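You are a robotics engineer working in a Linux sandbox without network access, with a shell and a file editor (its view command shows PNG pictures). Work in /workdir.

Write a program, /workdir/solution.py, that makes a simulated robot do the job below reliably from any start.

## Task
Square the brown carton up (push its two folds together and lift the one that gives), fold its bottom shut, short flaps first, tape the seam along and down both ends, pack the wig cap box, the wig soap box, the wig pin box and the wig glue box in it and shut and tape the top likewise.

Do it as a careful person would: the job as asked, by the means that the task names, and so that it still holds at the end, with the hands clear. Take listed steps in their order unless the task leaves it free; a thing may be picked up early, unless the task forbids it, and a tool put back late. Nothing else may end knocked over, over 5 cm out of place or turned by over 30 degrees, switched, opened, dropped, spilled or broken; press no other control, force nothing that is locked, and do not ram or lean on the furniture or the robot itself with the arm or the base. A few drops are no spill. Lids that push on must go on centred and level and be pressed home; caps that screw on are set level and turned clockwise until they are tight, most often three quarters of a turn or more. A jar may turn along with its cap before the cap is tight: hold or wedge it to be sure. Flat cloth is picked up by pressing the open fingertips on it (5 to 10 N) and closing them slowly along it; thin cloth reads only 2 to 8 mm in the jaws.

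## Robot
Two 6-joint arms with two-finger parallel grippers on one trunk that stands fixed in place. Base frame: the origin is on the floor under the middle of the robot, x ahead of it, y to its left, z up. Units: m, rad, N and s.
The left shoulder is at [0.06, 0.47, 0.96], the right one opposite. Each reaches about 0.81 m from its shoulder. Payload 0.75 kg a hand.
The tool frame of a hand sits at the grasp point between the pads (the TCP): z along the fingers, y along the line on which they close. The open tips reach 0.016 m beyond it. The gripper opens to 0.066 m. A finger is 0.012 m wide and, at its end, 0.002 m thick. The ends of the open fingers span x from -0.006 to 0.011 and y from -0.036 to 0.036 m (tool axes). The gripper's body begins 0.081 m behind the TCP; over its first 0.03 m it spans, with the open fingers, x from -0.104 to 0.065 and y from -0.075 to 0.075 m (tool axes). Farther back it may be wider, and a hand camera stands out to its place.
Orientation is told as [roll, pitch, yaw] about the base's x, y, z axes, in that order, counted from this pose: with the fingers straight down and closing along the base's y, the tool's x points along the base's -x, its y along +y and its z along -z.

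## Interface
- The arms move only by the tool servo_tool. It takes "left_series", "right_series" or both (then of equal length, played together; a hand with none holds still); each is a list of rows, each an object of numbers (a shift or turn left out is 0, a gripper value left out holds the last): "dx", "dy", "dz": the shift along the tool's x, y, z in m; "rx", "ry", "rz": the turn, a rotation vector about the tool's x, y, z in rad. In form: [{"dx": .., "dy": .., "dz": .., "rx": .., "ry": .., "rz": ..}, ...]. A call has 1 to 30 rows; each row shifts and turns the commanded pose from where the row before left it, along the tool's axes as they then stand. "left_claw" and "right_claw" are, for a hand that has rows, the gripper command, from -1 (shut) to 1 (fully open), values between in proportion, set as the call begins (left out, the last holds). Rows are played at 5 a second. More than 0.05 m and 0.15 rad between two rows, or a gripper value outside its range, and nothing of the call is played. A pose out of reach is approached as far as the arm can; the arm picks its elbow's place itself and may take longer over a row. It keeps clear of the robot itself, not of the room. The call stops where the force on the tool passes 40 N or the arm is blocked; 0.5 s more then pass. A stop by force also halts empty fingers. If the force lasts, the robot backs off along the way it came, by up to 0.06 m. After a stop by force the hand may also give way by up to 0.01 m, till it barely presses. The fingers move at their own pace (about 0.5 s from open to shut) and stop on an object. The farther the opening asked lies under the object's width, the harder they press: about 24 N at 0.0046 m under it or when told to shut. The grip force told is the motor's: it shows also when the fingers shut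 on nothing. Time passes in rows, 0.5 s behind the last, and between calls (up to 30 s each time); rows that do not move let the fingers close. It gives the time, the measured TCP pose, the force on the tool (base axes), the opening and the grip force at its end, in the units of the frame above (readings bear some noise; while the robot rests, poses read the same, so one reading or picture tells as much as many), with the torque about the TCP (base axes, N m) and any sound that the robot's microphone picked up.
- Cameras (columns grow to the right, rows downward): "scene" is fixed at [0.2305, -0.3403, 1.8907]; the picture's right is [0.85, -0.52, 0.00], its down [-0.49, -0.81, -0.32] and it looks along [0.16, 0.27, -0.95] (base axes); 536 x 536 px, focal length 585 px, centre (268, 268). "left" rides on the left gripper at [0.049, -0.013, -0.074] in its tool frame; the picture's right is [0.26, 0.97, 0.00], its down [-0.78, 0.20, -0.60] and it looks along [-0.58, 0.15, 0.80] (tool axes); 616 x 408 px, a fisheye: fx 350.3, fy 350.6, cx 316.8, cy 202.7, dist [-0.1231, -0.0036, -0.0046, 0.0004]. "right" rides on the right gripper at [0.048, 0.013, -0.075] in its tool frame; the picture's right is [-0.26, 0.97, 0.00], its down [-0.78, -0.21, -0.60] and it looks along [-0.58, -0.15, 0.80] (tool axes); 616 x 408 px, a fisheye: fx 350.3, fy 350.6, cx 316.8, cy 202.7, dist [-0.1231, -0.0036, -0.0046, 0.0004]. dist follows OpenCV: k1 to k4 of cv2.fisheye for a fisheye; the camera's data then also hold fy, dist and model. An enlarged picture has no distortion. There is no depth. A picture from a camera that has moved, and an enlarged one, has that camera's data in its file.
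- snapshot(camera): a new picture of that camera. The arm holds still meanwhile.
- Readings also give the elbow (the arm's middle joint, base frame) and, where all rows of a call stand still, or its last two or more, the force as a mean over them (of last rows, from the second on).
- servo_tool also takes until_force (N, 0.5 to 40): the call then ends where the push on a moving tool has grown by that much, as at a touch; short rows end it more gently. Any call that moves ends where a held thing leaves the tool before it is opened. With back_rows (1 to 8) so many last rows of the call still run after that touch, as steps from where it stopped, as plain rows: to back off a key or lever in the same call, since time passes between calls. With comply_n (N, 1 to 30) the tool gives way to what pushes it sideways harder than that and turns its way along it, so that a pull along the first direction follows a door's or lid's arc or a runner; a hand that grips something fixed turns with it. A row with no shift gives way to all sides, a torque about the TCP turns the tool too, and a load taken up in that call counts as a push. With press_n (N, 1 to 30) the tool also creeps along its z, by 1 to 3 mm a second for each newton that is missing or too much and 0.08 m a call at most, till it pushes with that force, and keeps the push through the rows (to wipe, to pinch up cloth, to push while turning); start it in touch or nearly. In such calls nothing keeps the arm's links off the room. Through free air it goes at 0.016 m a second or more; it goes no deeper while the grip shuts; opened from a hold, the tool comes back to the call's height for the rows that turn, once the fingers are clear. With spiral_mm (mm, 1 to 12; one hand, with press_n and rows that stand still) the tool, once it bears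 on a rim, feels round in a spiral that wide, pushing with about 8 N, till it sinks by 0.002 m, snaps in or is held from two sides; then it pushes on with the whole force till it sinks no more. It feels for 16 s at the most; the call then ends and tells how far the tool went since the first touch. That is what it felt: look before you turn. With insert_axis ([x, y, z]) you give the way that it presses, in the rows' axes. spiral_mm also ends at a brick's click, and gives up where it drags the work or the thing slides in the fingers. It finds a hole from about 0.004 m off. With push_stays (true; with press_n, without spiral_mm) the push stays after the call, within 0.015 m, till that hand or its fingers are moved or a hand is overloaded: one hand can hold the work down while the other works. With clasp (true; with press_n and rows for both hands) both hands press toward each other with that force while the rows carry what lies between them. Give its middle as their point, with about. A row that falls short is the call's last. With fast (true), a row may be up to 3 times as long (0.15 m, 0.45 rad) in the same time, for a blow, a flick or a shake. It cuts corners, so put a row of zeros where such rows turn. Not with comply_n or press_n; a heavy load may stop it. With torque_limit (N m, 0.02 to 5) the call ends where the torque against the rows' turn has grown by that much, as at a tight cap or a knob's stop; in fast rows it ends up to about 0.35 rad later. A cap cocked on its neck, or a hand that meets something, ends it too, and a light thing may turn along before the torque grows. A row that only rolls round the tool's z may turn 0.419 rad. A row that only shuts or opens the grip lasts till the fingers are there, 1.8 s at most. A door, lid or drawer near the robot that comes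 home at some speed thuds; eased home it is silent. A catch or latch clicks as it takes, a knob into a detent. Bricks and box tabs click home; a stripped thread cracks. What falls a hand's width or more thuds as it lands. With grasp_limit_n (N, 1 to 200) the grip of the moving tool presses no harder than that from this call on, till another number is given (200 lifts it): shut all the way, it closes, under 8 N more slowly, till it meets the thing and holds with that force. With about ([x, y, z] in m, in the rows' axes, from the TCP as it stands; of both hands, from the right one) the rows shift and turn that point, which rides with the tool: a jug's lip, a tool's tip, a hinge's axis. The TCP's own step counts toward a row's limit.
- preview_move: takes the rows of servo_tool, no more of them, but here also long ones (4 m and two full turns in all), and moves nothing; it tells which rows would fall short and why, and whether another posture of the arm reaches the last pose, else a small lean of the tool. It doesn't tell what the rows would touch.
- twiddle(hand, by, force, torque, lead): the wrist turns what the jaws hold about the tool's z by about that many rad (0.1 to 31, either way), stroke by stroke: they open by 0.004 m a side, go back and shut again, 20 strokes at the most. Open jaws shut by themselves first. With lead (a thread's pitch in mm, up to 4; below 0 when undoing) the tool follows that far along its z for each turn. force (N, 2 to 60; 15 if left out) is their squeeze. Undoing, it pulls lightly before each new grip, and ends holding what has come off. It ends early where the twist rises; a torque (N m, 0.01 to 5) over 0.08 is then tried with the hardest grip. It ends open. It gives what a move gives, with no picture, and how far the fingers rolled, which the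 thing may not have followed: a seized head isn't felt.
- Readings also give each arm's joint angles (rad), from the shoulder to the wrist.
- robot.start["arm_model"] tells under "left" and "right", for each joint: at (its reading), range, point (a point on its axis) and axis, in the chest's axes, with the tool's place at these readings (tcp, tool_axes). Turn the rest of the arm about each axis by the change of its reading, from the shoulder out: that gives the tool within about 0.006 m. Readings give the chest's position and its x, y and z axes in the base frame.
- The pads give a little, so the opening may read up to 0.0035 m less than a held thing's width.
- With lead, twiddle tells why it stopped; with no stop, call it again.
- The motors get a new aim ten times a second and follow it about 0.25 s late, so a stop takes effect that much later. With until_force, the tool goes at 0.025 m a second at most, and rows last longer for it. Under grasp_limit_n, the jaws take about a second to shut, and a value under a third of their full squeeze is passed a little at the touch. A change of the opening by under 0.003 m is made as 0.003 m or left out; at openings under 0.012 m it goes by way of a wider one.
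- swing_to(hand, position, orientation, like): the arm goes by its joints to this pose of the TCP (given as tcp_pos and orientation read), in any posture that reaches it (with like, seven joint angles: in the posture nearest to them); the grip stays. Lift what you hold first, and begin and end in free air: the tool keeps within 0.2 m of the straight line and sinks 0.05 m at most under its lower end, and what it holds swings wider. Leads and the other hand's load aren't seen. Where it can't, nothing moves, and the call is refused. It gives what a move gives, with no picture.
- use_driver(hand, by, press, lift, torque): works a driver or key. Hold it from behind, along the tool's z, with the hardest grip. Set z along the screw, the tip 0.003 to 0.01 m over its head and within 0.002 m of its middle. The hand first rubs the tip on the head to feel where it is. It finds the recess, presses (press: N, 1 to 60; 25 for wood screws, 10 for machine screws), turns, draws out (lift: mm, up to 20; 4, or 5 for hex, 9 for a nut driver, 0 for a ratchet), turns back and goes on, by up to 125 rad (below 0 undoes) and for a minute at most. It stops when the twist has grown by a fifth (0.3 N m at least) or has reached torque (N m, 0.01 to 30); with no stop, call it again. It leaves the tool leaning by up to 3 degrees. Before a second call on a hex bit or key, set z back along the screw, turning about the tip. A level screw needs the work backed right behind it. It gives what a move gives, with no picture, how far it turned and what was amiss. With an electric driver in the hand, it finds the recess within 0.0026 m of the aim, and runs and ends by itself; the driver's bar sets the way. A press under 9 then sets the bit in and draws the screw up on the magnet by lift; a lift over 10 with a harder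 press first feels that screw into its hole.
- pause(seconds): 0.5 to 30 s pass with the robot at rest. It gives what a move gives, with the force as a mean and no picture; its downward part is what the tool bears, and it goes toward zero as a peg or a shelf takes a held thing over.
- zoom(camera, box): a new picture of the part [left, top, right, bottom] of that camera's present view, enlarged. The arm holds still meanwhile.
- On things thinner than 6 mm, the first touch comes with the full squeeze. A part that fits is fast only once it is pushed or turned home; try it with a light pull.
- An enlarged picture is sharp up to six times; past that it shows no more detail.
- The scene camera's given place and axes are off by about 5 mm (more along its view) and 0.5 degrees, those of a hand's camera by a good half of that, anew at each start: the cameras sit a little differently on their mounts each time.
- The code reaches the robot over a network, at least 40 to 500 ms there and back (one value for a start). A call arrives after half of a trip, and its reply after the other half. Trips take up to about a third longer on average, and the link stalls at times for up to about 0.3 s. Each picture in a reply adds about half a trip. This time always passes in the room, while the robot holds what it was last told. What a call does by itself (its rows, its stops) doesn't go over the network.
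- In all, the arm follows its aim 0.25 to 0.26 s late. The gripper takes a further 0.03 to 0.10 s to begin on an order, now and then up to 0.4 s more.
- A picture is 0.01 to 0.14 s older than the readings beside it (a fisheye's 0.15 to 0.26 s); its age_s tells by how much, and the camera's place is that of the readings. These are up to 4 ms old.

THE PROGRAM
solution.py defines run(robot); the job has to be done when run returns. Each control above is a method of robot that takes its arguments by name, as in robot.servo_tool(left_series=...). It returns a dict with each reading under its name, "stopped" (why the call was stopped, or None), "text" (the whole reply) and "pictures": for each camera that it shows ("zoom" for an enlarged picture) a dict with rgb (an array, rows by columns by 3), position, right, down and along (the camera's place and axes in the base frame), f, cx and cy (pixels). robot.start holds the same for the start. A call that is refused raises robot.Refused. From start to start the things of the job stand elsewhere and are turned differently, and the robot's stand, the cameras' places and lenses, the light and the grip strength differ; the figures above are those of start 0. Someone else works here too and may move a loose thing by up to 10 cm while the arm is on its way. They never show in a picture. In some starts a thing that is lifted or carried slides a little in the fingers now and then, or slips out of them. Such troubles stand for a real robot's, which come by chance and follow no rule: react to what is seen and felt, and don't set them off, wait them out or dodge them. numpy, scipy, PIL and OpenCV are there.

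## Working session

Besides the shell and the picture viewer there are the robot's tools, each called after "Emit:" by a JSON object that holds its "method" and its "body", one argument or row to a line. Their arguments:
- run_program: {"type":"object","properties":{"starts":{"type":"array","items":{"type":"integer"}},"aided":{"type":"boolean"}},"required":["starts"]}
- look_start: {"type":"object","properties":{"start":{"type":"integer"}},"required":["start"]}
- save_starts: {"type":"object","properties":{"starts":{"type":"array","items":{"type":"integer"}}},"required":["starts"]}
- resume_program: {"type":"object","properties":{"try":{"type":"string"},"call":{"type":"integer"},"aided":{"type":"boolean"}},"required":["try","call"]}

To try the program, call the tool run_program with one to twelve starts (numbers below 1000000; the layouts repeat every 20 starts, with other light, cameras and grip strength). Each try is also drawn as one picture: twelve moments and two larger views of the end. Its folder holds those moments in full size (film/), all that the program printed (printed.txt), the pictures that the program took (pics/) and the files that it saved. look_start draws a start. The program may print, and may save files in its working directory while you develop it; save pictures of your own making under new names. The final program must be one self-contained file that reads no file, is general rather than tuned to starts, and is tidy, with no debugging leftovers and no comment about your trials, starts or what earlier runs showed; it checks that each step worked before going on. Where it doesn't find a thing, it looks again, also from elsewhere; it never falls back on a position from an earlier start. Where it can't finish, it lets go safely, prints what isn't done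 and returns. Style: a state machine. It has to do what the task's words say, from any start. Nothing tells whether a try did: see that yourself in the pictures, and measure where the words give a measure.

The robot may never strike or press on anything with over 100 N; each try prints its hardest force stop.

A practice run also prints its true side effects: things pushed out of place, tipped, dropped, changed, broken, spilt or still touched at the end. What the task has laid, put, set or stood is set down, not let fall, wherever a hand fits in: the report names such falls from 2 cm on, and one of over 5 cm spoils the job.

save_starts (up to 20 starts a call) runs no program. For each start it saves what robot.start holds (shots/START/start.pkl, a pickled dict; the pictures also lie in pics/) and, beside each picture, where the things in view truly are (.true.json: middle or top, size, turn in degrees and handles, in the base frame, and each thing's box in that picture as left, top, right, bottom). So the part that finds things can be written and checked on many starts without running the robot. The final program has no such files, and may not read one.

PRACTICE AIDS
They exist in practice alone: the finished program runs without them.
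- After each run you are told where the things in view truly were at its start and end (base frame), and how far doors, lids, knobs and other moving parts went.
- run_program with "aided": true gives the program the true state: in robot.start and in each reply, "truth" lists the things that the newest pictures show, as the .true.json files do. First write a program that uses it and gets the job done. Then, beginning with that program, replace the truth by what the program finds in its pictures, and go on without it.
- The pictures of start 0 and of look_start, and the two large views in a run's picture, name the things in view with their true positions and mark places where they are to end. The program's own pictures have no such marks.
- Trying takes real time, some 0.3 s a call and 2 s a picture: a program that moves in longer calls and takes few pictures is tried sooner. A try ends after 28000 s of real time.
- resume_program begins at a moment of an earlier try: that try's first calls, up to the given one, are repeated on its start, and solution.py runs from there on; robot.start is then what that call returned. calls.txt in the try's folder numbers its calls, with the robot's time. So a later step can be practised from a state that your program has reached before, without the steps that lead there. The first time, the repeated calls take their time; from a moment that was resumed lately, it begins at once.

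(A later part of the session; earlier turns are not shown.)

```bash
cd /workdir; cat src/m_survey.py src/n_square.py src/p_flaps.py
```

```text
# ---------------------------------------------------------------- looking round

LOOKOUTS = np.array([(0.3, -0.5, 2.4, 0.1, 0.6, -0.7), (-0.2, -0.4, 2.5, 0.4, 1.1, -1.1), (-0.2, 0.3, 1.1, 0.3, 1.3, -1.8),
                     (1.2, -0.1, 2.2, -1.1, 1.4, -1.0), (0.8, -0.2, 2.0, -0.9, 0.8, -0.4), (1.2, -0.2, 2.2, -0.7, 0.8, 0.3),
                     (0.8, 0.1, 1.8, 0.1, 1.0, 0.2), (0.2, -0.4, 2.0, 0.0, 1.1, -0.6)])
PARKED, RAISED, OVERHEAD = ({hand: np.array(offsets) * [1, SIDE[hand], 1] for hand in HANDS} for offsets in (
    ((-0.1, 0.3, 0.31), (-0.03, 0.33, 0.3), (-0.13, 0.33, 0.26)),
    ((-0.12, 0.2, 0.4), (-0.05, 0.24, 0.38), (-0.16, 0.24, 0.34)),
    ((-0.04, 0.07, 0.25), (-0.09, 0.04, 0.25), (0.0, 0.12, 0.23))))


def mirrored(hand, q):
    """A posture of the right arm, as the given arm takes it."""
    s = -SIDE[hand]
    return q * np.array([s, 1, 1, s, 1, s])


def leaning_sheet(points):
    """The block of the leaflet that stands behind the work: the plane with the most spots on it."""
    points = points[distances(points, [block((0.45, -0.45, TABLE + 0.02), (1.05, 0.65, TABLE + 0.3))]) < 0]
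    if len(points) < 100:
        return None
    a, b, c = points[np.random.default_rng(0).integers(len(points), size=(3, 300))]
    normals = unit(np.cross(b - a, c - a))
    on = (np.abs(points @ normals.T - (a * normals).sum(1)) < 0.005) & (np.abs(normals[:, 0]) > 0.3)
    points = points[on[:, on.sum(0).argmax()]]
    normal = np.linalg.svd(points - points.mean(0), full_matrices=False)[2][2]
    R = aim(normal, Z)
    left, right = np.percentile(points @ R[:, 0], (1, 99))
    foot = points.mean(0) - R[:, 1] * (points[:, 2].mean() - TABLE) / R[2, 1]
    middle = foot + R[:, 0] * ((left + right) / 2 - foot @ R[:, 0]) + 0.15 * R[:, 1]
    return pose(middle, R), np.array([(right - left) / 2 + 0.03, 0.15, 0.005])


class Surveyor(Bench):

    def views(self, *hands):
        self.robot.pause(seconds=0.5)
        return [View(self.robot.snapshot(camera=hand)["pictures"][hand], self.body[hand], self.gains[hand], self.arm(other(hand)))
                for hand in hands]

    def calibrate(self):
        """Look over the table from many postures, and find the errors of the arms from what the pictures have in common."""
        self.gains = {hand: np.ones(3, np.float32) for hand in HANDS}
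        views = self.views(*HANDS)
        for hand in HANDS:
            for q in mirrored(hand, LOOKOUTS) + [0.25 * (hand == "right"), 0, 0, 0, 0, 0]:
                self.body.swing(hand, forward(hand, q), q)
                views += self.views(hand)
        sightings = Sightings(views)
        errors, meeting = sightings.fit()
        self.note("calibrated", meeting, len(sightings.pairs), [(e * np.r_[[57.3] * 6, [1000] * 3, [57.3] * 3]).round(2) for e in errors.values()])
        if meeting < 500:
            raise Trouble("the pictures have too little in common to calibrate the arms by")
        self.body.correct(errors)
        self.mounts = {view.hand: view.mount for view in views}
        self.gains = {hand: white_balance([view for view in views if view.hand == hand]) for hand in HANDS}
        for view in views:
            view.errors, view.T, view.gains = errors[view.hand], view.placed(errors[view.hand]), self.gains[view.hand]
        return views, sightings.points(errors)

    def take_stock(self):
        """Calibrate, and find the leaflet, the things on their trays and, roughly, the flat carton between them."""
        views, points = self.calibrate()
        self.dump("cal", views)
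        sheet = leaning_sheet(points)
        self.things = {"leaflet": sheet} if sheet else {}
        colours = [Colours(view) for view in views]
        for name in HALVES:
            if not self.found(name, colours):
                self.search(name)
        self.gun_home = self.things[GUN][0]
        row = np.array([self.things[name][0][:3, 3] for name in BOXES]) * [1, 1, 0]
        along = np.linalg.svd(row - row.mean(0))[2][0]
        self.things["gun tray"] = shifted(self.gun_home, (TABLE + 0.005 - self.gun_home[2, 3]) * Z), np.array([0.17, 0.075, 0.005])
        self.things["order tray"] = pose(row.mean(0) + (TABLE + 0.005) * Z, aim(Z, np.cross(Z, along))), np.array([0.16, 0.075, 0.005])
        self.carton = Carton(pose(), rad(2)).on_table(LYING, (row.mean(0) + self.gun_home[:3, 3]) / 2)

    def watch(self, hand, target, offsets):
        """Bring a hand's camera to one of some offsets from a point, which then shows between the open fingers."""
        options = [((number, roll), number / 2, [pose(target + offset, aim(-offset, X) @ rot(Z, rad(roll)) @ rot(X, rad(-9))) @ inv(self.mounts[hand])])
                   for number, offset in enumerate(np.array(offsets)) for roll in range(0, 360, 20)]
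        self.enter(choose(hand, options, hand_balls(hand, JAW), self.obstacles(hand), None, self.body[hand].joints, 0.05), JAW)

    def park(self, hand, places=PARKED):
        """Take a hand out of the way, to where its camera sees the carton."""
        self.watch(hand, self.carton.T[:3, 3], places[hand])

    def found(self, name, colours, foot=TRAY_FLOOR):
        """Whether a thing shows in some views; its place is then noted."""
        taken = [self.things[GUN]] if name != GUN and GUN in self.things else []
        halves = [HALVES[name]] + [HALVES[name][[0, 2, 1]]] * (name in self.fumbled)
        fits = [(*fit_thing(colours, name, half, spot_thing(colours, name, half, foot, taken)), half) for half in halves]
        T, quality, half = max(fits, key=lambda fit: fit[1])
        self.tcheck(name, T, quality, colours)
        if quality < (0.35 if name == GUN else 0.12):
            return False
        self.things[name] = T, half
        return True

    def search(self, name):
        """Look for a thing from above: where it last was, and then all over its side of the table."""
        hand = "left" if name == GUN else "right"
        last = [self.things[name][0][:3, 3]] if name in self.things else []
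        for place in last + [np.array([0.43, y * SIDE[hand], TABLE]) for y in (0.3, 0.45, 0.1)]:
            self.watch(hand, place, OVERHEAD[hand] * (1.2 if name == GUN else 1))
            if self.found(name, [Colours(view) for view in self.views(hand)]):
                return
        raise Trouble("the %s isn't to be seen" % name)

    def stays(self, name, hand):
        """Whether a thing, seen from a hand that is about to take it, is still where it was noted."""
        T, half = self.things[name]
        colours = [Colours(view) for view in self.views(hand)]
        now, quality = fit_thing(colours, name, half, T)
        self.tcheck(name, now, quality, colours)
        turn = wrap(np.arctan2(now[1, 0], now[0, 0]) - np.arctan2(T[1, 0], T[0, 0]), np.pi)
        return quality > 0.1 and gap(now, T)[0] < 0.009 and abs(turn) < rad(8)

    def find_carton(self, first=PARKED):
        """Look at the carton from both sides, and from higher up if need be; gives the views."""
        for places in (first, RAISED):
            for hand in HANDS:
                self.park(hand, places)
            views = self.views(*HANDS)
            edges, fits = [Edges(view) for view in views], []
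            guesses = [self.carton] + [guess for guess in self.maybe if guess is not self.carton]
            for reach, turn in ((0.03, rad(15)), (0.12, rad(36))):
                fits += [fit_carton(edges, guess, reach, turn) for guess in guesses]
                best = max(fits, key=lambda fit: fit[1])[0]
                if clearness(edges, best) > 0.085:
                    break
            self.kcheck(views, best, clearness(edges, best), fits)
            if clearness(edges, best) > 0.05:
                self.carton, self.maybe = best, [best]
                return views
        raise Trouble("the carton isn't to be seen")

    def follow_carton(self, hand):
        """Check with one parked hand that the carton still stands where it was seen."""
        edges = [Edges(view) for view in self.views(hand)]
        k = fit_carton(edges, self.carton, 0.02, rad(9))[0]
        self.kcheck([e.view for e in edges], k, clearness(edges, k), [])
        if clearness(edges, k) < 0.06 or gap(k.T, self.carton.T)[0] > 0.008:
            self.find_carton()


# ---------------------------------------------------------------- squaring the carton up

LYING = np.column_stack([Y, Z, X])
BUCKLING = ((22, 0.0), (26, 0.0015), (26, -0.0015))
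OPENING = np.array([(20, 0, 13), (30, 0, 10), (45, 2, 7), (60, 4, 6), (75, 6, 5), (90, 9, 4),
                    (101, 11, 4), (112, 22, 4), (122, 32, 4), (129, 39, 4), (131, 41, 5)], float)
EASING = ((120, 32), (108, 20), (96, 8), (88, 0))
LEAVING = ((0.02, 0.01), (0.03, 0.06))
SQUARED_Y, EDGE, BESIDE, PINNING = 0.06, 0.0055, 0.011, 8


class Squarer(Surveyor):

    def flat_shift(self):
        """How far to drag the flat carton, so that it is within easy reach and leaves both hands room."""
        k = self.carton
        left_hand = apply(k.T, [(y, 0.055, -0.031) for y in np.arange(0.281, 0, -0.035)])
        right_side = apply(k.T, [(-0.185, 0, -0.127), (-0.185, 0, 0.127)] + [(y, 0, 0) for y in np.arange(-0.205, 0, 0.05)])

        def cost(shift):
            camera, *knuckles = distances(left_hand + shift, parts(GUN, *self.things[GUN])) - 0.016
            return (tight(camera, 0.03) / 3 + tight(min(knuckles), 0.025)
                    + tight(distances(right_side + shift, [self.things["order tray"]]).min(), 0.018)
                    + (max(abs(k.T[0, 3] + shift[0] - 0.412) - 0.008, 0) / 0.012) ** 2 + (shift[1] / 0.06) ** 2)

        best = min(grid(0.18, 0.005) * [1, 0.6, 0], key=cost)
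        return best * (cost(0 * best) > cost(best) + 1.5)

    def drag_flat(self):
        """Press the flat carton down with open fingertips, ahead of its middle, and pull it along the table."""
        k, shift = self.carton, self.flat_shift()
        top = np.r_[(k.T[:3, 3] + 0.075 * unit(shift))[:2], TABLE + 0.017]
        ways = []
        for hand in HANDS:
            out, options = unit((top - shoulder(hand)) * [1, 1, 0]), []
            for lean in (0, 6, 12):
                at = tip_pose(top, aim(out * np.sin(rad(lean)) - Z * np.cos(rad(lean)), np.cross(Z, out)))
                options.append((lean, (lean / 8) ** 2, [shifted(at, d) for d in (0.03 * Z, 0 * Z, shift - 0.005 * Z, shift + 0.03 * Z)]))
            ways.append(choose(hand, options, hand_balls(hand, 0.045), self.fixed(), None, self.body[hand].joints))
        way = min(ways, key=lambda way: way.cost)
        hand = way.hand
        self.enter(way, 0.045)
        self.body.move(0.06, **{hand: way.path[1]})
        self.body.land(**{hand: -9 * Z})
        self.body.move(0.03, push={hand: [-7 * Z, 3 * unit(shift) - 7 * Z]}, **{hand: [shifted(self.body[hand].goal, s * shift) for s in (0.1, 1)]})
        self.body.move(0.08, push={hand: 0 * Z}, **{hand: way.path[3]})
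        self.carton = k.at(shifted(k.T, shift))

    def square(self, attempt):
        """Push the two folds together, lift the right one, bend the carton well past square and let it spring back."""
        k = self.carton
        across = unit(k.T[:3, 0] * [1, 1, 0])
        foot = np.r_[k.panels()["front"][0][:2, 3], TABLE] - across * LENGTH / 2
        begun = np.degrees(k.corner) if k.corner > rad(12) else 0
        stages = np.array([(begun, 0, np.interp(begun, *OPENING.T[[0, 2]]))] + [s for s in OPENING if s[0] > begun + 5])
        free = distances(foot + np.outer((-0.127, 0, 0.127), np.cross(across, Z)), [self.things["order tray"]]).min() - 0.012
        slide = 0 if begun else np.clip(foot[1] + LENGTH / 2 - min(SQUARED_Y, self.things[GUN][0][1, 3] - 0.3), 0, max(free, 0))
        found = {hand: np.zeros(3) for hand in HANDS}

        def fold(hand, corner, tilt, key, off=0.0, up=0.0):
            """The pose that puts the edge of the shut fingertips on a fold's hinge."""
            lean, flip, more = key
            if hand == "left":
                reach = LENGTH * np.array([np.cos(rad(tilt)), np.sin(rad(tilt))])
                steep, lean = np.interp(corner, (25, 90), (71, 42 + more)), lean - np.interp(corner, (25, 90), (0, 10))
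            else:
                angle = rad(max(corner, 2) - tilt)
                reach = WIDTH * np.array([-np.cos(angle), np.sin(angle)])
                steep = np.interp(corner, (25, 90, 160), (60 + more, 52, 35))
            tip = foot + found[hand] + (reach[0] + SIDE[hand] * off - np.interp(corner, (20, 85), (0, slide))) * across + (reach[1] + CARD + up) * Z
            fingers = -SIDE[hand] * across * np.cos(rad(steep)) - Z * np.sin(rad(steep))
            return tip_pose(tip, rot(across, -rad(lean)) @ aim(fingers, flip * SIDE[hand] * np.cross(across, Z)), -EDGE * flip)

        def shaped(corner, tilt):
            state = Carton(pose(R=rot(np.cross(across, Z), rad(tilt)) @ aim(np.cross(across, Z), Z)), rad(max(corner, 2)))
            left = apply(state.panels()["front"][0], [LENGTH / 2, 0, -CARD / 2])
            return state.at(shifted(state.T, apply(fold("left", corner, tilt, (0, 1, 0)), [-EDGE, 0, TIP]) - left)).blocks()

        def lying(corner, share):
            middle = foot + (LENGTH / 2 - share * slide - WIDTH / 2 * np.cos(rad(corner))) * across
            return Carton(k.T, rad(corner)).on_table(aim(np.cross(across, Z), Z), middle)

        ways, course = {}, [s[:2] for s in stages] + list(EASING)
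        scene = [([], [])] * 2 + [([], shaped(*s)) for s in course]
        for hand, leans in (("left", (15, 25, 35)), ("right", (0, 10, 20, 30))):
            keys = [(lean, flip, more) for lean in leans for flip in (1, -1) for more in (0, 8)]
            options = [(key, ((key[0] - leans[0]) / 20) ** 2 + 0.5 * (key[1] < 0) + key[2] / 10,
                        [fold(hand, begun, 0, key, BESIDE, up) for up in (0.04, 0)] + [fold(hand, *s, key) for s in course]
                        + [fold(hand, 88, 0, key, *step) for step in LEAVING]) for key in keys]
            ways[hand] = choose(hand, options, hand_balls(hand, 0), self.fixed(but=TRAYS), lambda key: scene, self.body[hand].joints)
        for way in ways.values():
            self.enter(way, 0.0)

        def both(corner, tilt, off=0.0, up=0.0):
            return {hand: fold(hand, corner, tilt, way.key, off, up) for hand, way in ways.items()}

        def diagonal(poses):
            left, right = (apply(poses[hand], [-EDGE * ways[hand].key[1], 0, TIP]) for hand in HANDS)
            return left - right

        def span():
            return np.linalg.norm(diagonal({hand: self.body[hand].at for hand in HANDS}))

        def run(speed, states):
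            poses = [both(corner, tilt) for corner, tilt, _ in states]
            push = {hand: [-SIDE[hand] * force * unit(diagonal(p)) - PINNING * Z * (hand == "left" and corner < 25) for (corner, _, force), p in zip(states, poses)]
                    for hand in HANDS}
            self.body.move(speed, push=push, rows=3, **{hand: [p[hand] for p in poses] for hand in HANDS})

        def over_table(hand, T):
            return apply(T, [EDGE * ways[hand].key[1], 0, TIP])[2] - TABLE

        def buckle(force, higher):
            """With the left tip pinned on the table, push the flat carton against it and lift the right fold."""
            found["right"][2] += higher
            self.body.move(0.05, push={"right": 0 * Z}, **both(0, 0))
            self.body.settle("right", within=0.001)
            found["right"] += (found["left"] - found["right"]) @ across * across
            self.body.move(0.02, right=both(0, 0, -0.005)["right"])
            found["right"] += (self.body["right"].miss() @ across + 0.005) * across
            self.body["right"].yield_to(both(0, 0)["right"])
            run(0.03, [(0, 0, force)])
            flat = span()
            self.check("pressed")
            if abs(flat - LENGTH - WIDTH) > 0.014 or self.body["left"].miss()[2] > 0.002:
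                raise Trouble("the fingertips don't bear on the folds")
            run(0.02, [(8, 0, force), OPENING[0]])
            self.note("span", round(flat * 1000, 1), round(span() * 1000, 1), {hand: (1000 * off).round(1) for hand, off in found.items()})
            self.check("opening")
            if not flat - 0.014 < span() < flat - 0.0025:
                raise Trouble("the flat carton doesn't open")

        beside, feeling = both(begun, 0, BESIDE), HANDS[:1 if begun else 2]
        self.body.move(0.05, **{hand: shifted(T, (0.004 - over_table(hand, T)) * Z * (hand in feeling)) for hand, T in beside.items()})
        self.body.land(**{hand: -PINNING * Z for hand in feeling})
        for hand in feeling:
            T = self.body[hand].goal
            found[hand] = np.r_[(T - beside[hand])[:2, 3], over_table(hand, T)] + SIDE[hand] * BESIDE * across * (not begun)
        self.note("table", {hand: (1000 * off).round(1) for hand, off in found.items()})
        if max(off[2] for off in found.values()) > 0.005:
            raise Trouble("a hand has come down on something")
        self.maybe += [lying(corner, share) for corner, share in ((90, 1), (70, 1), (45, 0.5), (20, 0))]
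        if not begun:
            buckle(*BUCKLING[attempt % len(BUCKLING)])
        run(0.045, stages[0 if begun else 2:])
        self.check("opened")
        self.robot.pause(seconds=17)
        self.check("held")
        run(0.06, [(*state, 1) for state in EASING])
        self.body.move(0.08, push={hand: 0 * Z for hand in HANDS}, **{hand: [both(88, 0, *step)[hand] for step in LEAVING] for hand in HANDS})
        self.carton = lying(90, 1)


# ---------------------------------------------------------------- turning the carton up and folding its flaps

SEAM = rad(35)
HANGING = rad(62)


class Folder(Squarer):

    def turn_up(self, place):
        """Pinch the upper one of the near flaps, swing the lying carton under it and tip it onto its far flaps."""
        k = self.carton
        hinge, foot = np.array([0, (WIDTH + CARD) / 2, -HEIGHT / 2]), np.array([0, -WIDTH / 2 - CARD, HEIGHT / 2 + FLAP])
        turn = wrap(SEAM - k.heading())
        stood = k.on_table(rot(Z, turn) @ k.T[:3, :3] @ rot(X, np.pi / 2), place)

        def rolled(angle, lift, late=1):
            share = np.clip(angle / HANGING, 0, 1) ** late
            R = rot(Z, turn * share) @ k.T[:3, :3] @ rot(X, angle)
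            edge = apply(k.T, foot) * (1 - share) + apply(stood.T, foot) * share
            return pose(edge - R @ foot + lift * Z, R)

        def grip(T, bend, slant, flip, along, depth=0.026, aside=0.0, back=0.0):
            R = rot(X, bend) @ rot(Y, -slant) @ aim(Z, flip * Y)
            return T @ tip_pose(hinge + along * X + rot(X, bend) @ [0, aside, depth - FLAP] - back * R[:, 2], R)

        def path(pitch, late, *hold):
            open_at = k.T @ pose(rot(X, pitch) @ [0, 0, FLAP] - FLAP * Z)
            swing = [grip(rolled(s * HANGING, 0.025 * min(3 * s, 1), late), pitch + s * (rad(30) - pitch), *hold) for s in np.linspace(0, 1, 10)]
            tip = [grip(rolled(rad(a), lift), rad(bend), *hold) for a, bend, lift in ((72, 24, 0.008), (81, 15, 0.002), (90, 5, -0.002))]
            return ([grip(open_at, pitch, *hold, 0.03, 0.016, back) for back in (0.06, 0)] + swing + tip
                    + [grip(stood.T, rad(5), *hold, back=0.06)])

        keys = [(pitch, late, slant, flip, along) for pitch in rad([10, 20, 30, 38]) for late in (1, 4) for slant in rad([-45, -30, -15, 0, 15])
                for flip in (1, -1) for along in (-0.04, -0.02, 0)]
        options = [(key, ((key[0] - rad(15)) / rad(12)) ** 2 + key[1] / 4 + (key[2] / rad(45)) ** 2 + (key[4] / 0.05) ** 2, path(*key)) for key in keys]
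        scene = [(k.blocks(but=[("back", "lower")]), [])] * 2
        hand = "right"
        way = choose(hand, options, hand_balls(hand, 0.05), self.fixed(), lambda key: scene, self.body[hand].joints, 0.015)
        self.enter(way, 0.06)
        self.body.move(0.06, **{hand: way.path[1]})
        self.body.move(0.03, {hand: 0.0}, rows=4, **{hand: way.path[2]})
        self.note("pinched", self.body[hand].width)
        self.maybe += [stood.flipped(), k.on_table(rot(Z, turn / 2) @ k.T[:3, :3], place)]
        try:
            if self.body[hand].width < 0.0012:
                raise Trouble("the fingers have missed the flap")
            self.body.move(0.12, **{hand: way.path[3:-4]})
            self.check("hanging")
            self.body.move(0.08, **{hand: way.path[-4:-1]})
            self.check("down")
        finally:
            self.body.grip(**{hand: 0.03})
        self.body.move(0.08, **{hand: way.path[-1]})
        self.carton = stood.flipped()

    def pair(self, walls, stages, variants, shared):
        """Plan both hands pushing two facing flaps; stages are (flap angle, reach from the hinge, stand-off)."""
        states = [self.carton.folded(walls.values(), angle) for angle, _, _ in stages]
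        best = None
        for cost, offset in shared:
            ways = {}
            for hand in ("right", "left"):
                wall = walls[hand]
                tips = [k.on_flap(wall, r, off) + k.T[:3, :3] @ offset for k, (_, r, off) in zip(states, stages)]
                options = [(key, price, [tip_pose(tip, self.carton.T[:3, :3] @ R) for tip, R in zip(tips, axes)])
                           for key, price, axes in variants[hand]]
                mate = [arm_blocks("right", q, 0) for q in ways["right"].q] if ways else [[]] * len(states)
                mine = [(wall, "upper"), wall]
                near = [(w, "upper") for w in WALLS if states[-1].flaps[4] > 1]
                scene = [(k.blocks(but=mine + near) + blocks, [k.panels()[name] for name in mine]) for k, blocks in zip(states, mate)]
                ways[hand] = choose(hand, options, hand_balls(hand, 0), self.fixed(), lambda key: scene, self.body[hand].joints)
            total = cost + sum(way.cost for way in ways.values())
            if best is None or total < best[0]:
                best = total, ways
        return best[1]

    def press(self, ways, walls, angles, force, seconds):
        """Run both hands along their ways against the flaps, keep them there for a while and come back."""
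        for way in ways.values():
            self.enter(way, 0.0)
        self.body.move(0.1, **{hand: way.path[1:3] for hand, way in ways.items()})
        pushes = {hand: [-force * self.carton.folded([wall], a).panels()[wall, "upper"][0][:3, 2] for a in angles[3:]]
                  for hand, wall in walls.items()}
        self.body.move(0.07, push=pushes, **{hand: way.path[3:] for hand, way in ways.items()})
        self.check("pushed")
        if angles[-1] > np.pi / 2:
            self.body.settle(*HANDS, within=0.004, tries=1)
            self.check("settled")
        self.robot.pause(seconds=seconds)
        self.check("held")
        away = {hand: 0.045 * Z + 0.03 * self.carton.panels()[wall][0][:3, 2] for hand, wall in walls.items()}
        self.body.move(0.12, push={hand: 0 * Z for hand in HANDS},
                       **{hand: way.path[:3:-1] + [shifted(way.path[4], away[hand])] for hand, way in ways.items()})

    def fold_short(self, deepest, seconds):
        """Push both short flaps far past level and keep them there, so that they spring back to about level."""
        angles = rad([-5, -5, 0, 20, 40, 60, 80, 100, 120, 136, deepest])
        stages = [(a, np.interp(a, rad([90, 130]), [0.055, 0.044]), 0.002) for a in angles]
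        stages[:2] = [(angles[0], 0.1, 0.028), (angles[0], 0.055, 0.025)]
        variants = {hand: [((first, tilt, flip), ((35 - first) / 15) ** 2,
                            [rot(X, rad(tilt)) @ aim(-Z * np.cos(a) - SIDE[hand] * X * np.sin(a), flip * X)
                             for a in np.interp(angles, rad([0, 90, 130, 160]), rad([first, 0.57 * first, 0.23 * first, -2]))])
                           for first in (35, 20) for tilt in (-36, -28, -20, -10, 0, 10, 20, 28, 36) for flip in (1, -1)] for hand in HANDS}
        walls = {"left": "left", "right": "right"}
        ways = self.pair(walls, stages, variants, [((s / 0.04) ** 2, s * Y) for s in (-0.04, -0.02, 0, 0.02, 0.04)])
        self.press(ways, walls, angles, 3.0, seconds)
        self.carton = self.carton.folded(walls.values(), rad(92))

    def fold_long(self):
        """Push both long flaps down flat; let go, they stand like a low roof."""
        angles = rad([-10, -10, 0, 15, 30, 45, 60, 75, 90])
        stages = [(a, 0.056, 0.002) for a in angles]
        wide = 0.025 + 0.06 * np.sin(max(0, -self.carton.flaps[[4, 6]].min()))
        stages[:2] = [(angles[0], 0.11, wide + 0.005), (angles[0], 0.056, wide)]
        stages[-1] = (angles[-1], 0.056, -0.001)
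        variants = {hand: [((out, along, spin), (along / 60) ** 2,
                            [rot(X, -SIDE[hand] * rad(out + extra)) @ rot(Y, rad(along)) @ DOWN @ rot(Z, rad(spin))
                             for extra in np.interp(angles, rad([0, 90]), [15, 0])])
                           for out in (0, 12, 24, 36) for along in (-40, -20, 0, 20, 40) for spin in (0, 90, 180, 270)] for hand in HANDS}
        walls = {"left": "back", "right": "front"}
        ways = self.pair(walls, stages, variants, [((s / 0.04) ** 2, s * X) for s in (-0.04, 0)])
        self.press(ways, walls, angles, 3.5, 3)
        self.carton = self.carton.folded(walls.values(), rad(52))
```

```bash
cd /workdir; cat src/q_tape.py src/s_job.py
```

```text
# ---------------------------------------------------------------- the tape gun

ROLLER, ROLLER_RADIUS = np.array([0.1415, -0.0505, 0.003]), 0.012
PINCHED = np.array([-0.095, -0.0175, 0.004])
HUNG = np.array([-0.107, -0.02, 0.014])
CHOKED = np.array([-0.046, -0.019, 0.012])
PIVOT = rad(130)
FREE, TRAILS, LEADS = rad([0, 3, -6])
GUN_WEIGHT, SLIDING = 3.0, 0.026
LOOSE, SWIVEL, FIRM, HARDEST = 6, 10, 21, 200
BALANCED = rad(21)
HALF = LENGTH / 2 + CARD
END, TOP = HALF + ROLLER_RADIUS, ROLLER_RADIUS
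FACING_ENDS = {"left": ((0.12, 0.3, 0.22), (0.08, 0.3, 0.22)), "right": ((-0.16, -0.25, 0.25), (-0.12, -0.28, 0.25))}
GUN_BALLS = np.array([(141.5, -50.5, z, 12) for z in (-17, 0, 17)] + [(x, -17.5, 0, 17) for x in (-137, -110, -80, -50)]
                     + [(37 + 32 * np.cos(a), 9 + 32 * np.sin(a), z, 22) for a in np.arange(8) * np.pi / 4 for z in (-7, 7)]
                     + [(105, -30, z, 16) for z in (-13, 13)]) / 1000


def gun_hold(pivot, pinch=PINCHED, play=0.0):
    """The tool in the gun's frame, once the gun has swung this far between the fingertips and tipped in its play."""
    return pose(pinch, rot(Z, -play) @ rot(Y, -pivot) @ DOWN) @ pose((0.004 - TIP) * Z)


def gun_raised(G, angle, tilt, pinch, lean=0.0, play=0.0):
    """The tool's pose, tilted by so much, when the gun that lay at G is raised about its roller by an angle."""
    share = angle / (np.pi / 2)
    R = G[:3, :3] @ rot(Y, angle) @ rot(Z, lean * share ** 2)
    edge = ROLLER * [1, 1, 0] - HALVES[GUN] * Z
    drawn = np.array([-np.clip(G[0, 3] - 0.33, 0.07, 0.16), 0.04, 0])
    foot = apply(G, edge + drawn * min(1.6 * share + 0.6 * min(share, 0.45), 1)) + ROLLER_RADIUS * np.sin(angle) * Z
    return pose(foot - R @ edge, R) @ gun_hold(angle + tilt, pinch, play * share ** 2)


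def gun_standing(G, pinch, pivot):
    return gun_raised(G, np.pi / 2, pivot - np.pi / 2, pinch, BALANCED)


def gun_on(roller, lean):
    """The gun in a seam's frame (x the way of taping, z up), its handle leaning ahead of the roller."""
    R = rot(Y, lean) @ np.column_stack([-Z, -X, Y])
    return pose(roller - R @ ROLLER, R)


def seam_frame(k):
    return k.T @ pose((HEIGHT / 2 + CARD) * Z, rot(Z, np.pi))


def fit_hold(colours, tool):
    """Pinch, pivot and play of the gun in the fingers, as some views from the other hand show them; and how well they do."""
    covers = [Cover(picture, GUN) for picture in colours]
    steps = np.r_[0.004, 0.002, 0.004, rad(3), rad(2)]

    def weights(values):
        return covered(covers, GUN, tool @ inv(gun_hold(values[3], values[:3], values[4])), HALVES[GUN])

    def polished(values):
        simplex = values / steps + np.r_[np.zeros((1, 5)), np.eye(5)]
        return steps * minimize(lambda v: -weights(v * steps)[0], simplex[0], method="Nelder-Mead",
                                options={"initial_simplex": simplex, "xatol": 0.05, "fatol": np.inf}).x

    tries = sorted((np.array([x, PINCHED[1], z, pivot, 0]) for x in np.arange(-0.12, -0.02, 0.012) for z in (-0.012, 0, 0.012)
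                    for pivot in rad(np.arange(90, 170, 8))), key=lambda values: weights(values)[0])
    best = max(map(polished, tries[-3:]), key=lambda values: weights(values)[0])
    weight, pixels = weights(best)
    return best, weight / (pixels + 300)


def tape_shares(views, k):
    """How much of the tape shows in some views: down the far wall, along the seam, and down the near wall."""
    S, colours, shares = seam_frame(k), [Colours(view) for view in views], []
    walls = [(side * X, [[(side * HALF, 0, -z) for z in np.linspace(0.008, 0.03, 6)]]) for side in (-1, 1)]
    for normal, places in (walls[0], (Z, [[(s, y, 0) for s in np.linspace(-0.1, 0.1, 21)] for y in (-0.006, 0.006)]), walls[1]):
        points, shown = apply(S, places), 0
        for picture in colours:
            facing = unit(picture.view.T[:3, 3] - points) @ S[:3, :3] @ normal > 0.2
            shown = np.maximum(shown, facing * read_out(picture.orange.astype(np.float32), picture.view.pixels(points)))
        shares.append((shown > 0.3).all(0).mean())
    return np.array(shares)


class Taper(Folder):

    def carry(self, pivot, pinch):
        self.pivot, self.pinch = pivot, pinch
        self.loads["left"] = np.c_[apply(inv(gun_hold(pivot, pinch, FREE)), GUN_BALLS[:, :3]), GUN_BALLS[:, 3]]

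    def grip_handle(self, force, rows=4):
        self.body.grip(rows=rows, limit=force, left=0.0)
        if not 0.016 < self.body["left"].width < 0.03:
            raise Trouble("the fingers aren't on the gun's handle")

    def regrip(self, T, force):
        """Slide the open fingers along the handle of the standing gun, and shut them again."""
        self.body.grip(rows=2, left=SLIDING)
        self.gcheck("open")
        self.body.move(0.08, left=T)
        self.gcheck("slid")
        self.grip_handle(force)

    def fetch_gun(self):
        """Pinch the handle, lift the gun till it hangs, stand it on its roller and take it again close to the roll."""
        G = self.things[GUN][0]
        rising = [shifted(gun_raised(G, s * np.pi / 2, s ** 2 * (PIVOT - np.pi / 2), PINCHED), 0.05 * s ** 4 * Z) for s in np.linspace(0, 1, 9)]
        self.enter(choose("left", [(0, 0, [shifted(rising[0], 0.07 * Z)] + rising)], hand_balls("left", 0.05), self.fixed(but=[GUN]),
                          None, self.body["left"].joints), 0.05)
        self.body.move(0.08, left=shifted(rising[0], 0.033 * Z))
        if not self.stays(GUN, "left"):
            raise Trouble("the tape gun has been moved")
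        self.body.move(0.08, left=rising[0])
        self.body.settle("left")
        self.grip_handle(FIRM)
        self.gcheck("gripped")
        del self.things[GUN]
        self.carry(PIVOT, HUNG)
        self.body.move(0.12, push={"left": np.outer(np.linspace(1, GUN_WEIGHT, 8), Z)}, left=rising[1:])
        self.gcheck("lifted")
        self.grip_handle(LOOSE, 5)
        self.gcheck("hangs")
        self.grip_handle(FIRM, 1)
        standing = gun_standing(G, HUNG, PIVOT)
        self.body.move(0.08, push={"left": [GUN_WEIGHT * Z, 0 * Z]}, left=[shifted(standing, 0.02 * Z), standing])
        self.gcheck("stands")
        self.regrip(gun_standing(G, CHOKED, PIVOT), HARDEST)
        self.carry(PIVOT, CHOKED)
        self.body.move(0.1, push={"left": GUN_WEIGHT * Z}, left=shifted(self.body["left"].goal, 0.04 * Z))
        self.gcheck("lifted")

    def measure_gun(self):
        """Show the gun to the right hand's camera from two sides, to find how it sits in the fingers."""
        left, axes = self.body["left"], seam_frame(self.carton)[:3, :3]
        self.enter(choose("left", [(0, 0, [self.gun_at(-0.03, 0.08, 0, FREE)])], self.shape("left"), self.fixed(), None, left.joints))
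        for bearings in ((35, 75), (25, 60)):
            views = []
            for a in rad(bearings):
                self.watch("right", apply(left.at @ inv(gun_hold(self.pivot, self.pinch)), 0.02 * X),
                           [axes @ [r * np.cos(a), r * np.sin(a), z] for r, z in ((0.28, 0.1), (0.28, 0.04), (0.24, 0.15))])
                views += self.views("right")
                views[-1].hidden = []
            values, quality = fit_hold([Colours(view) for view in views], left.at)
            self.hcheck(views, values, quality)
            if quality > 0.6:
                return self.carry(values[3], values[:3])
        raise Trouble("the gun doesn't show in the left hand")

    def return_gun(self):
        """Stand the gun on its roller, take it again far up the handle and lay it down where it lay."""
        G = self.gun_home
        standing = gun_standing(G, self.pinch, self.pivot)
        sliding = [gun_standing(G, PINCHED + 0.006 * Z, pivot) for pivot in (PIVOT, rad(110))]
        sinking = [gun_raised(G, rad(angle), rad(tilt), PINCHED + 0.006 * Z * angle / 90, BALANCED)
                   for angle, tilt in ((77, 33), (64, 46), (52, 38), (40, 28), (27, 18), (13, 8), (0, 0))]
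        path = [shifted(standing, 0.05 * Z), standing] + sliding + sinking
        self.enter(choose("left", [(0, 0, path)], hand_balls("left", 0.03), self.fixed(), None, self.body["left"].joints))
        self.gcheck("above")
        self.body.move(0.06, push={"left": [GUN_WEIGHT * Z, 0 * Z]}, left=[shifted(standing, 0.012 * Z), shifted(standing, -0.003 * Z)])
        self.gcheck("stands")
        self.regrip(sliding, FIRM)
        self.carry(rad(110), PINCHED)
        self.gcheck("shut")
        self.body.move(0.1, push={"left": Z}, left=sinking[:2])
        self.gcheck("tilted")
        self.grip_handle(SWIVEL, 1)
        self.body.move(0.12, left=sinking[2:])
        self.gcheck("lies")
        self.body.grip(rows=2, limit=HARDEST, left=0.045)
        self.loads["left"], self.things[GUN] = NO_LOAD, (G, HALVES[GUN])
        self.body.move(0.12, push={"left": 0 * Z}, left=shifted(sinking[-1], 0.08 * Z))
        self.gcheck("left")

    def hold_flaps(self, along=0.07):
        """Press both long flaps flat with the open fingertips of the right hand."""
        S = seam_frame(self.carton)
        options = []
        for lean in (25, 35, 45):
            for flip in (1, -1):
                R = rot(Y, rad(lean)) @ aim(-Z, flip * Y)
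                options.append(((lean, flip), ((lean - 35) / 20) ** 2, [S @ tip_pose(along * X + z * Z, R, 0.005 * np.sign(-R[2, 0])) for z in (0.075, 0.04, 0.0)]))
        way = choose("right", options, hand_balls("right", 0.052), self.fixed(), None, self.body["right"].joints)
        self.enter(way, 0.052)
        self.body.move(0.06, push={"right": [0 * Z, -9 * Z]}, right=[way.path[1], shifted(way.path[2], 0.005 * Z)])
        self.check("holds")
        if self.body["right"].miss()[2] > 0.008:
            raise Trouble("the long flaps don't go down")

    def hold_side(self):
        """Move the right hand out of the gun's way, and pin the carton down beside the seam."""
        S = seam_frame(self.carton)
        lane = [(S @ pose([0.1, 0, 0.15]), np.array([0.25, 0.032, 0.15]))]
        options = []
        for out in (20, 30, 40, 50):
            for ahead in (0, 15, 30, 45):
                for spin in range(0, 360, 45):
                    R = rot(Y, rad(ahead)) @ rot(X, rad(-out)) @ DOWN @ rot(Z, rad(spin))
                    side = S @ tip_pose(np.array([0.06, 0.058, 0.0]), R)
                    options.append(((out, ahead, spin), (out / 50) ** 2 + (ahead / 60) ** 2, [shifted(side, 0.03 * Z), side]))
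        way = choose("right", options, hand_balls("right", 0), self.fixed() + lane, None, self.body["right"].joints, 0.03)
        self.body.move(0.08, right=shifted(self.body["right"].goal, 0.03 * Z), push={"right": 0 * Z})
        self.body.move(0.12, {"right": 0.0}, right=way.path[0])
        self.body.move(0.05, right=shifted(way.path[1], 0.004 * Z), push={"right": -9 * Z})

    def gun_at(self, s, z, lean, play):
        """The left hand's pose that puts the roller's axle at a place along the seam and over the carton's top."""
        return seam_frame(self.carton) @ gun_on(np.array([s, 0, z]), rad(lean)) @ gun_hold(self.pivot, self.pinch, play)

    def roll(self, *stations, speed=0.05):
        """Take the roller through stations (s, z, lean, play, push along, push down); tells what was heard."""
        ahead = seam_frame(self.carton)[:3, 0]
        self.body.move(speed, rows=2, left=[self.gun_at(*at[:4]) for at in stations],
                       push={"left": [(GUN_WEIGHT - at[5]) * Z + at[4] * ahead for at in stations]})
        self.gcheck(str(np.round(stations[-1], 3).tolist()))
        if np.linalg.norm(self.body["left"].miss()) > 0.011 or not 0.016 < self.body["left"].width < 0.0265:
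            raise Trouble("the roller has caught on something")
        return str(self.body.reply.get("heard"))

    def bear(self, s, way, z, lean, play):
        """Press the roller on an end wall till the tape takes or the load spreads the fingers; gives where it was sent."""
        least = self.body["left"].width
        for depth in np.arange(0, 0.037, 0.006):
            heard = self.roll((s + way * depth, z, lean, play, way * 3.5, 0))
            least = min(least, self.body["left"].width)
            if "rip" in heard or self.body["left"].width > least + 0.0014:
                break
        return s + way * (depth + 0.005)

    def run_tape(self):
        """Roll the tape up the far wall, along the seam and down the near wall, and cut it there."""
        self.roll((-END - 0.02, 0.02, 0, FREE, 0, 0), (-END - 0.02, -0.043, 0, FREE, 0, 0), speed=0.08)
        s = self.bear(-END - 0.004, 1, -0.043, 10, TRAILS)
        self.roll((s, -0.004, 10, TRAILS, 3.5, 0), speed=0.03)
        self.roll((-END, 0.002, 6, FREE, 0, 0), (-END, 0.022, 6, FREE, 0, 0), (0.02 - HALF, 0.022, 6, FREE, 0, 0))
        self.roll((0.02 - HALF, TOP, 8, FREE, 0, 6))
        self.roll((0.012 - HALF, TOP, 8, FREE, 0, 6))
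        self.roll((-0.075, TOP, 8, FREE, 0, 7))
        self.roll((-0.045, TOP, 8, FREE, 0, 7))
        self.hold_side()
        for s in (0.0, 0.05, HALF - 0.01):
            self.roll((s, TOP, 8, FREE, 0, 6.5))
        self.roll((HALF - 0.01, TOP + 0.015, 15, FREE, 0, 0), (END + 0.012, TOP + 0.008, 54, FREE, 0, 0), speed=0.1)
        self.roll((END + 0.012, -0.019, 54, FREE, 0, 0))
        s = self.bear(END + 0.004, -1, -0.019, 52, LEADS)
        self.roll((s, -0.044, 52, LEADS, -3.5, 0), speed=0.03)
        for lean in (44, 38, 32):
            if "snap" in self.roll((s, -0.044, lean, LEADS, -3.5, 0), speed=0.1):
                break

    def lift_gun(self):
        """Take the roller off the carton from wherever it is, and far enough up to part tape that still runs to it."""
        G = inv(seam_frame(self.carton)) @ self.body["left"].at @ inv(gun_hold(self.pivot, self.pinch))
        s, _, z = apply(G, ROLLER)
        lean = np.degrees(np.arctan2(-G[0, 0], -G[2, 0]))
        out = np.sign(s) * (END + 0.035) if z < 0.005 and abs(s) > 0.07 else s
        stations = ((out, z + 0.005, lean), (out, max(z, 0.03), min(lean, 20)), (np.clip(s, -HALF, HALF), 0.08 if z < -0.02 else 0.125, 5))
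        self.body.move(0.1, left=[self.gun_at(*at, FREE) for at in stations], push={"left": np.tile(GUN_WEIGHT * Z, (3, 1))})

    def lay_tape(self):
        """Hold the long flaps down with the right hand and tape them with the left."""
        stations = ((-END - 0.03, 0.03, 0, FREE), (-END - 0.03, -0.045, 0, FREE), (0, TOP, 8, FREE), (END, TOP, 8, FREE), (END, -0.05, 52, LEADS))
        way = choose("left", [(0, 0, [self.gun_at(*at) for at in stations])], self.shape("left"), self.fixed(), None, self.body["left"].joints)
        self.enter(way)
        self.hold_flaps()
        self.carton = self.carton.folded(("front", "back"), np.pi / 2)
        try:
            self.run_tape()
        finally:
            self.lift_gun()
        self.body.move(0.08, right=shifted(self.body["right"].goal, 0.06 * Z), push={"right": 0 * Z})


# ---------------------------------------------------------------- the job as a state machine

TAPING, PACKING = (0.39, 0.105), (0.39, 0.0)
PATIENCE = {"survey": 2, "look": 45, "drag": 3, "square_up": 4, "stand_up": 3, "shift": 7, "short_flaps": 3, "long_flaps": 3,
            "fetch": 5, "tape": 3, "put_back": 6, "inspect": 6, "turn_over": 6, "spread": 4, "pack": 10, "count": 10,
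            "set_down": 4, "retreat": 12}


class Job(Packer):
    """Each state is a method that does one step and names the next state; a step that fails leads to "retreat"."""

    def __init__(self, robot):
        super().__init__(robot)
        self.taped, self.unpacked, self.visits = 0, list(BOXES), Counter()
        self.state, self.failed, self.gun_astray = "survey", None, False

    def may(self, state):
        return self.visits[state, self.taped] < PATIENCE[state]

    def run(self):
        trouble = None
        while self.state != "done" and self.may(self.state):
            state = self.state
            self.visits[state, self.taped] += 1
            self.entering(state)
            try:
                self.state = getattr(self, state)() or "look"
            except (Trouble, self.robot.Refused) as error:
                trouble, self.failed, self.state = error, state, "retreat"
                self.note("TROUBLE", error)
        if self.state != "done":
            self.give_up(trouble)

    def give_up(self, trouble):
        """Put down what is held, take the hands clear and tell what is left to do."""
        for step in (self.retreat, self.set_down, self.put_back, self.clear_hands):
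            try:
                step()
            except (Trouble, self.robot.Refused) as error:
                trouble = error
        left = ["shutting and taping the bottom"][self.taped:] + ["packing the " + name for name in self.unpacked]
        left += ["shutting and taping the top"] * (self.taped < 2) + ["putting the tape gun back"] * self.gun_astray
        print("Stopped before %r (last trouble: %s). Not done: %s." % (self.state, trouble, ", ".join(left)))

    def clear_hands(self):
        for hand in HANDS if self.carton else ():
            self.park(hand)

    def station(self):
        """The place and heading at which the standing carton is to be worked on next, and how far off it may be."""
        packing = self.carton.floored() and self.unpacked
        place, heading, slack = (PACKING, 0.0, (0.02, rad(10))) if packing else (TAPING, SEAM, (0.018, rad(9)))
        return self.free_place(place, heading), heading, np.array(slack) / (2 if self.failed else 1)

    def next_step(self):
        """The state that the carton, as last seen, calls for."""
        k = self.carton
        if abs(k.T[2, 1]) > 0.9:
            if k.corner < rad(12) and self.flat_shift().any() and self.may("drag"):
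                return "drag"
            return "square_up" if k.corner < rad(76) else "stand_up"
        if not k.stands():
            return "turn_over"
        if self.taped == 2:
            return "done"
        place, heading, slack = self.station()
        if ((np.linalg.norm(k.T[:2, 3] - place), abs(k.heading() - heading)) > slack).any() and self.may("shift"):
            return "shift"
        if self.taped and not k.floored():
            return "turn_over"
        long, short = k.flaps[[4, 6]], k.flaps[[5, 7]]
        if k.floored() and self.unpacked:
            return "spread" if long.max() > rad(-22) and self.may("spread") else "pack"
        if long.min() > rad(40):
            return "fetch"
        if long.max() > rad(14):
            return "spread"
        return "long_flaps" if short.min() > rad(81) else "short_flaps"

    # ---- the states

    def survey(self):
        self.take_stock()

    def look(self):
        self.find_carton()
        state, self.failed = self.next_step(), None
        return state

    def drag(self):
        self.drag_flat()

    def square_up(self):
        self.square(self.visits["square_up", 0] - 1)

    def stand_up(self):
        self.turn_up(self.free_place(TAPING, SEAM))

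    def shift(self):
        self.shift_carton(*self.station()[:2])

    def short_flaps(self):
        again = self.visits["short_flaps", self.taped] > 1
        self.fold_short(146 if self.taped else 157, 25 if again else 18 if self.taped else 8)

    def long_flaps(self):
        self.fold_long()

    def fetch(self):
        self.search(GUN)
        if not self.gun_astray:
            self.gun_home = self.things[GUN][0]
        self.fetch_gun()
        self.gun_astray = True
        self.measure_gun()
        if abs(self.pivot - PIVOT) > rad(14) or abs(self.pinch[0] - CHOKED[0]) > 0.018:
            raise Trouble("the gun sits badly in the fingers")
        return "put_back" if self.taped == 2 else "tape"

    def tape(self):
        self.lay_tape()
        return "put_back"

    def put_back(self):
        if self.holds("left"):
            self.measure_gun()
            self.return_gun()
            self.search(GUN)
            far, turn = gap(self.things[GUN][0], self.gun_home)
            self.gun_astray = bool(far > 0.04 or turn > rad(25))
        return "inspect"

    def inspect(self):
        views = self.find_carton(FACING_ENDS)
        if self.carton.stands() and self.carton.shut():
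            shares = tape_shares(views, self.carton)
            self.note("tape", shares)
            if (shares > (0.6, 0.85, 0.6)).all():
                self.taped = 2 if self.carton.floored() else 1
        return "fetch" if self.taped == 2 and self.gun_astray else self.next_step()

    def turn_over(self):
        self.tip_over(self.free_place(TAPING, SEAM) + [0.01, 0])

    def spread(self):
        self.spread_flaps()

    def pack(self):
        name = self.unpacked[0]
        self.search(name)
        self.pick_box(name)
        self.stow_box(name)
        return "count"

    def count(self):
        if self.lies_inside(self.unpacked[0]):
            self.unpacked.pop(0)
        self.follow_carton("left")
        return self.next_step() if self.unpacked else "look"

    def set_down(self):
        if self.holds("right"):
            self.return_box()

    def retreat(self):
        if self.carton is None:
            return "survey"
        self.body.ease(*HANDS)
        boxed = self.holds("right")
        for hand in HANDS:
            if self.holds(hand) and self.body[hand].width < 0.014:
                self.loads[hand] = NO_LOAD
            self.draw_back(hand)
        if self.holds("left"):
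            return "put_back"
        return "set_down" if self.holds("right") else "count" if boxed else "look"


def run(robot):
    Job(robot).run()
```

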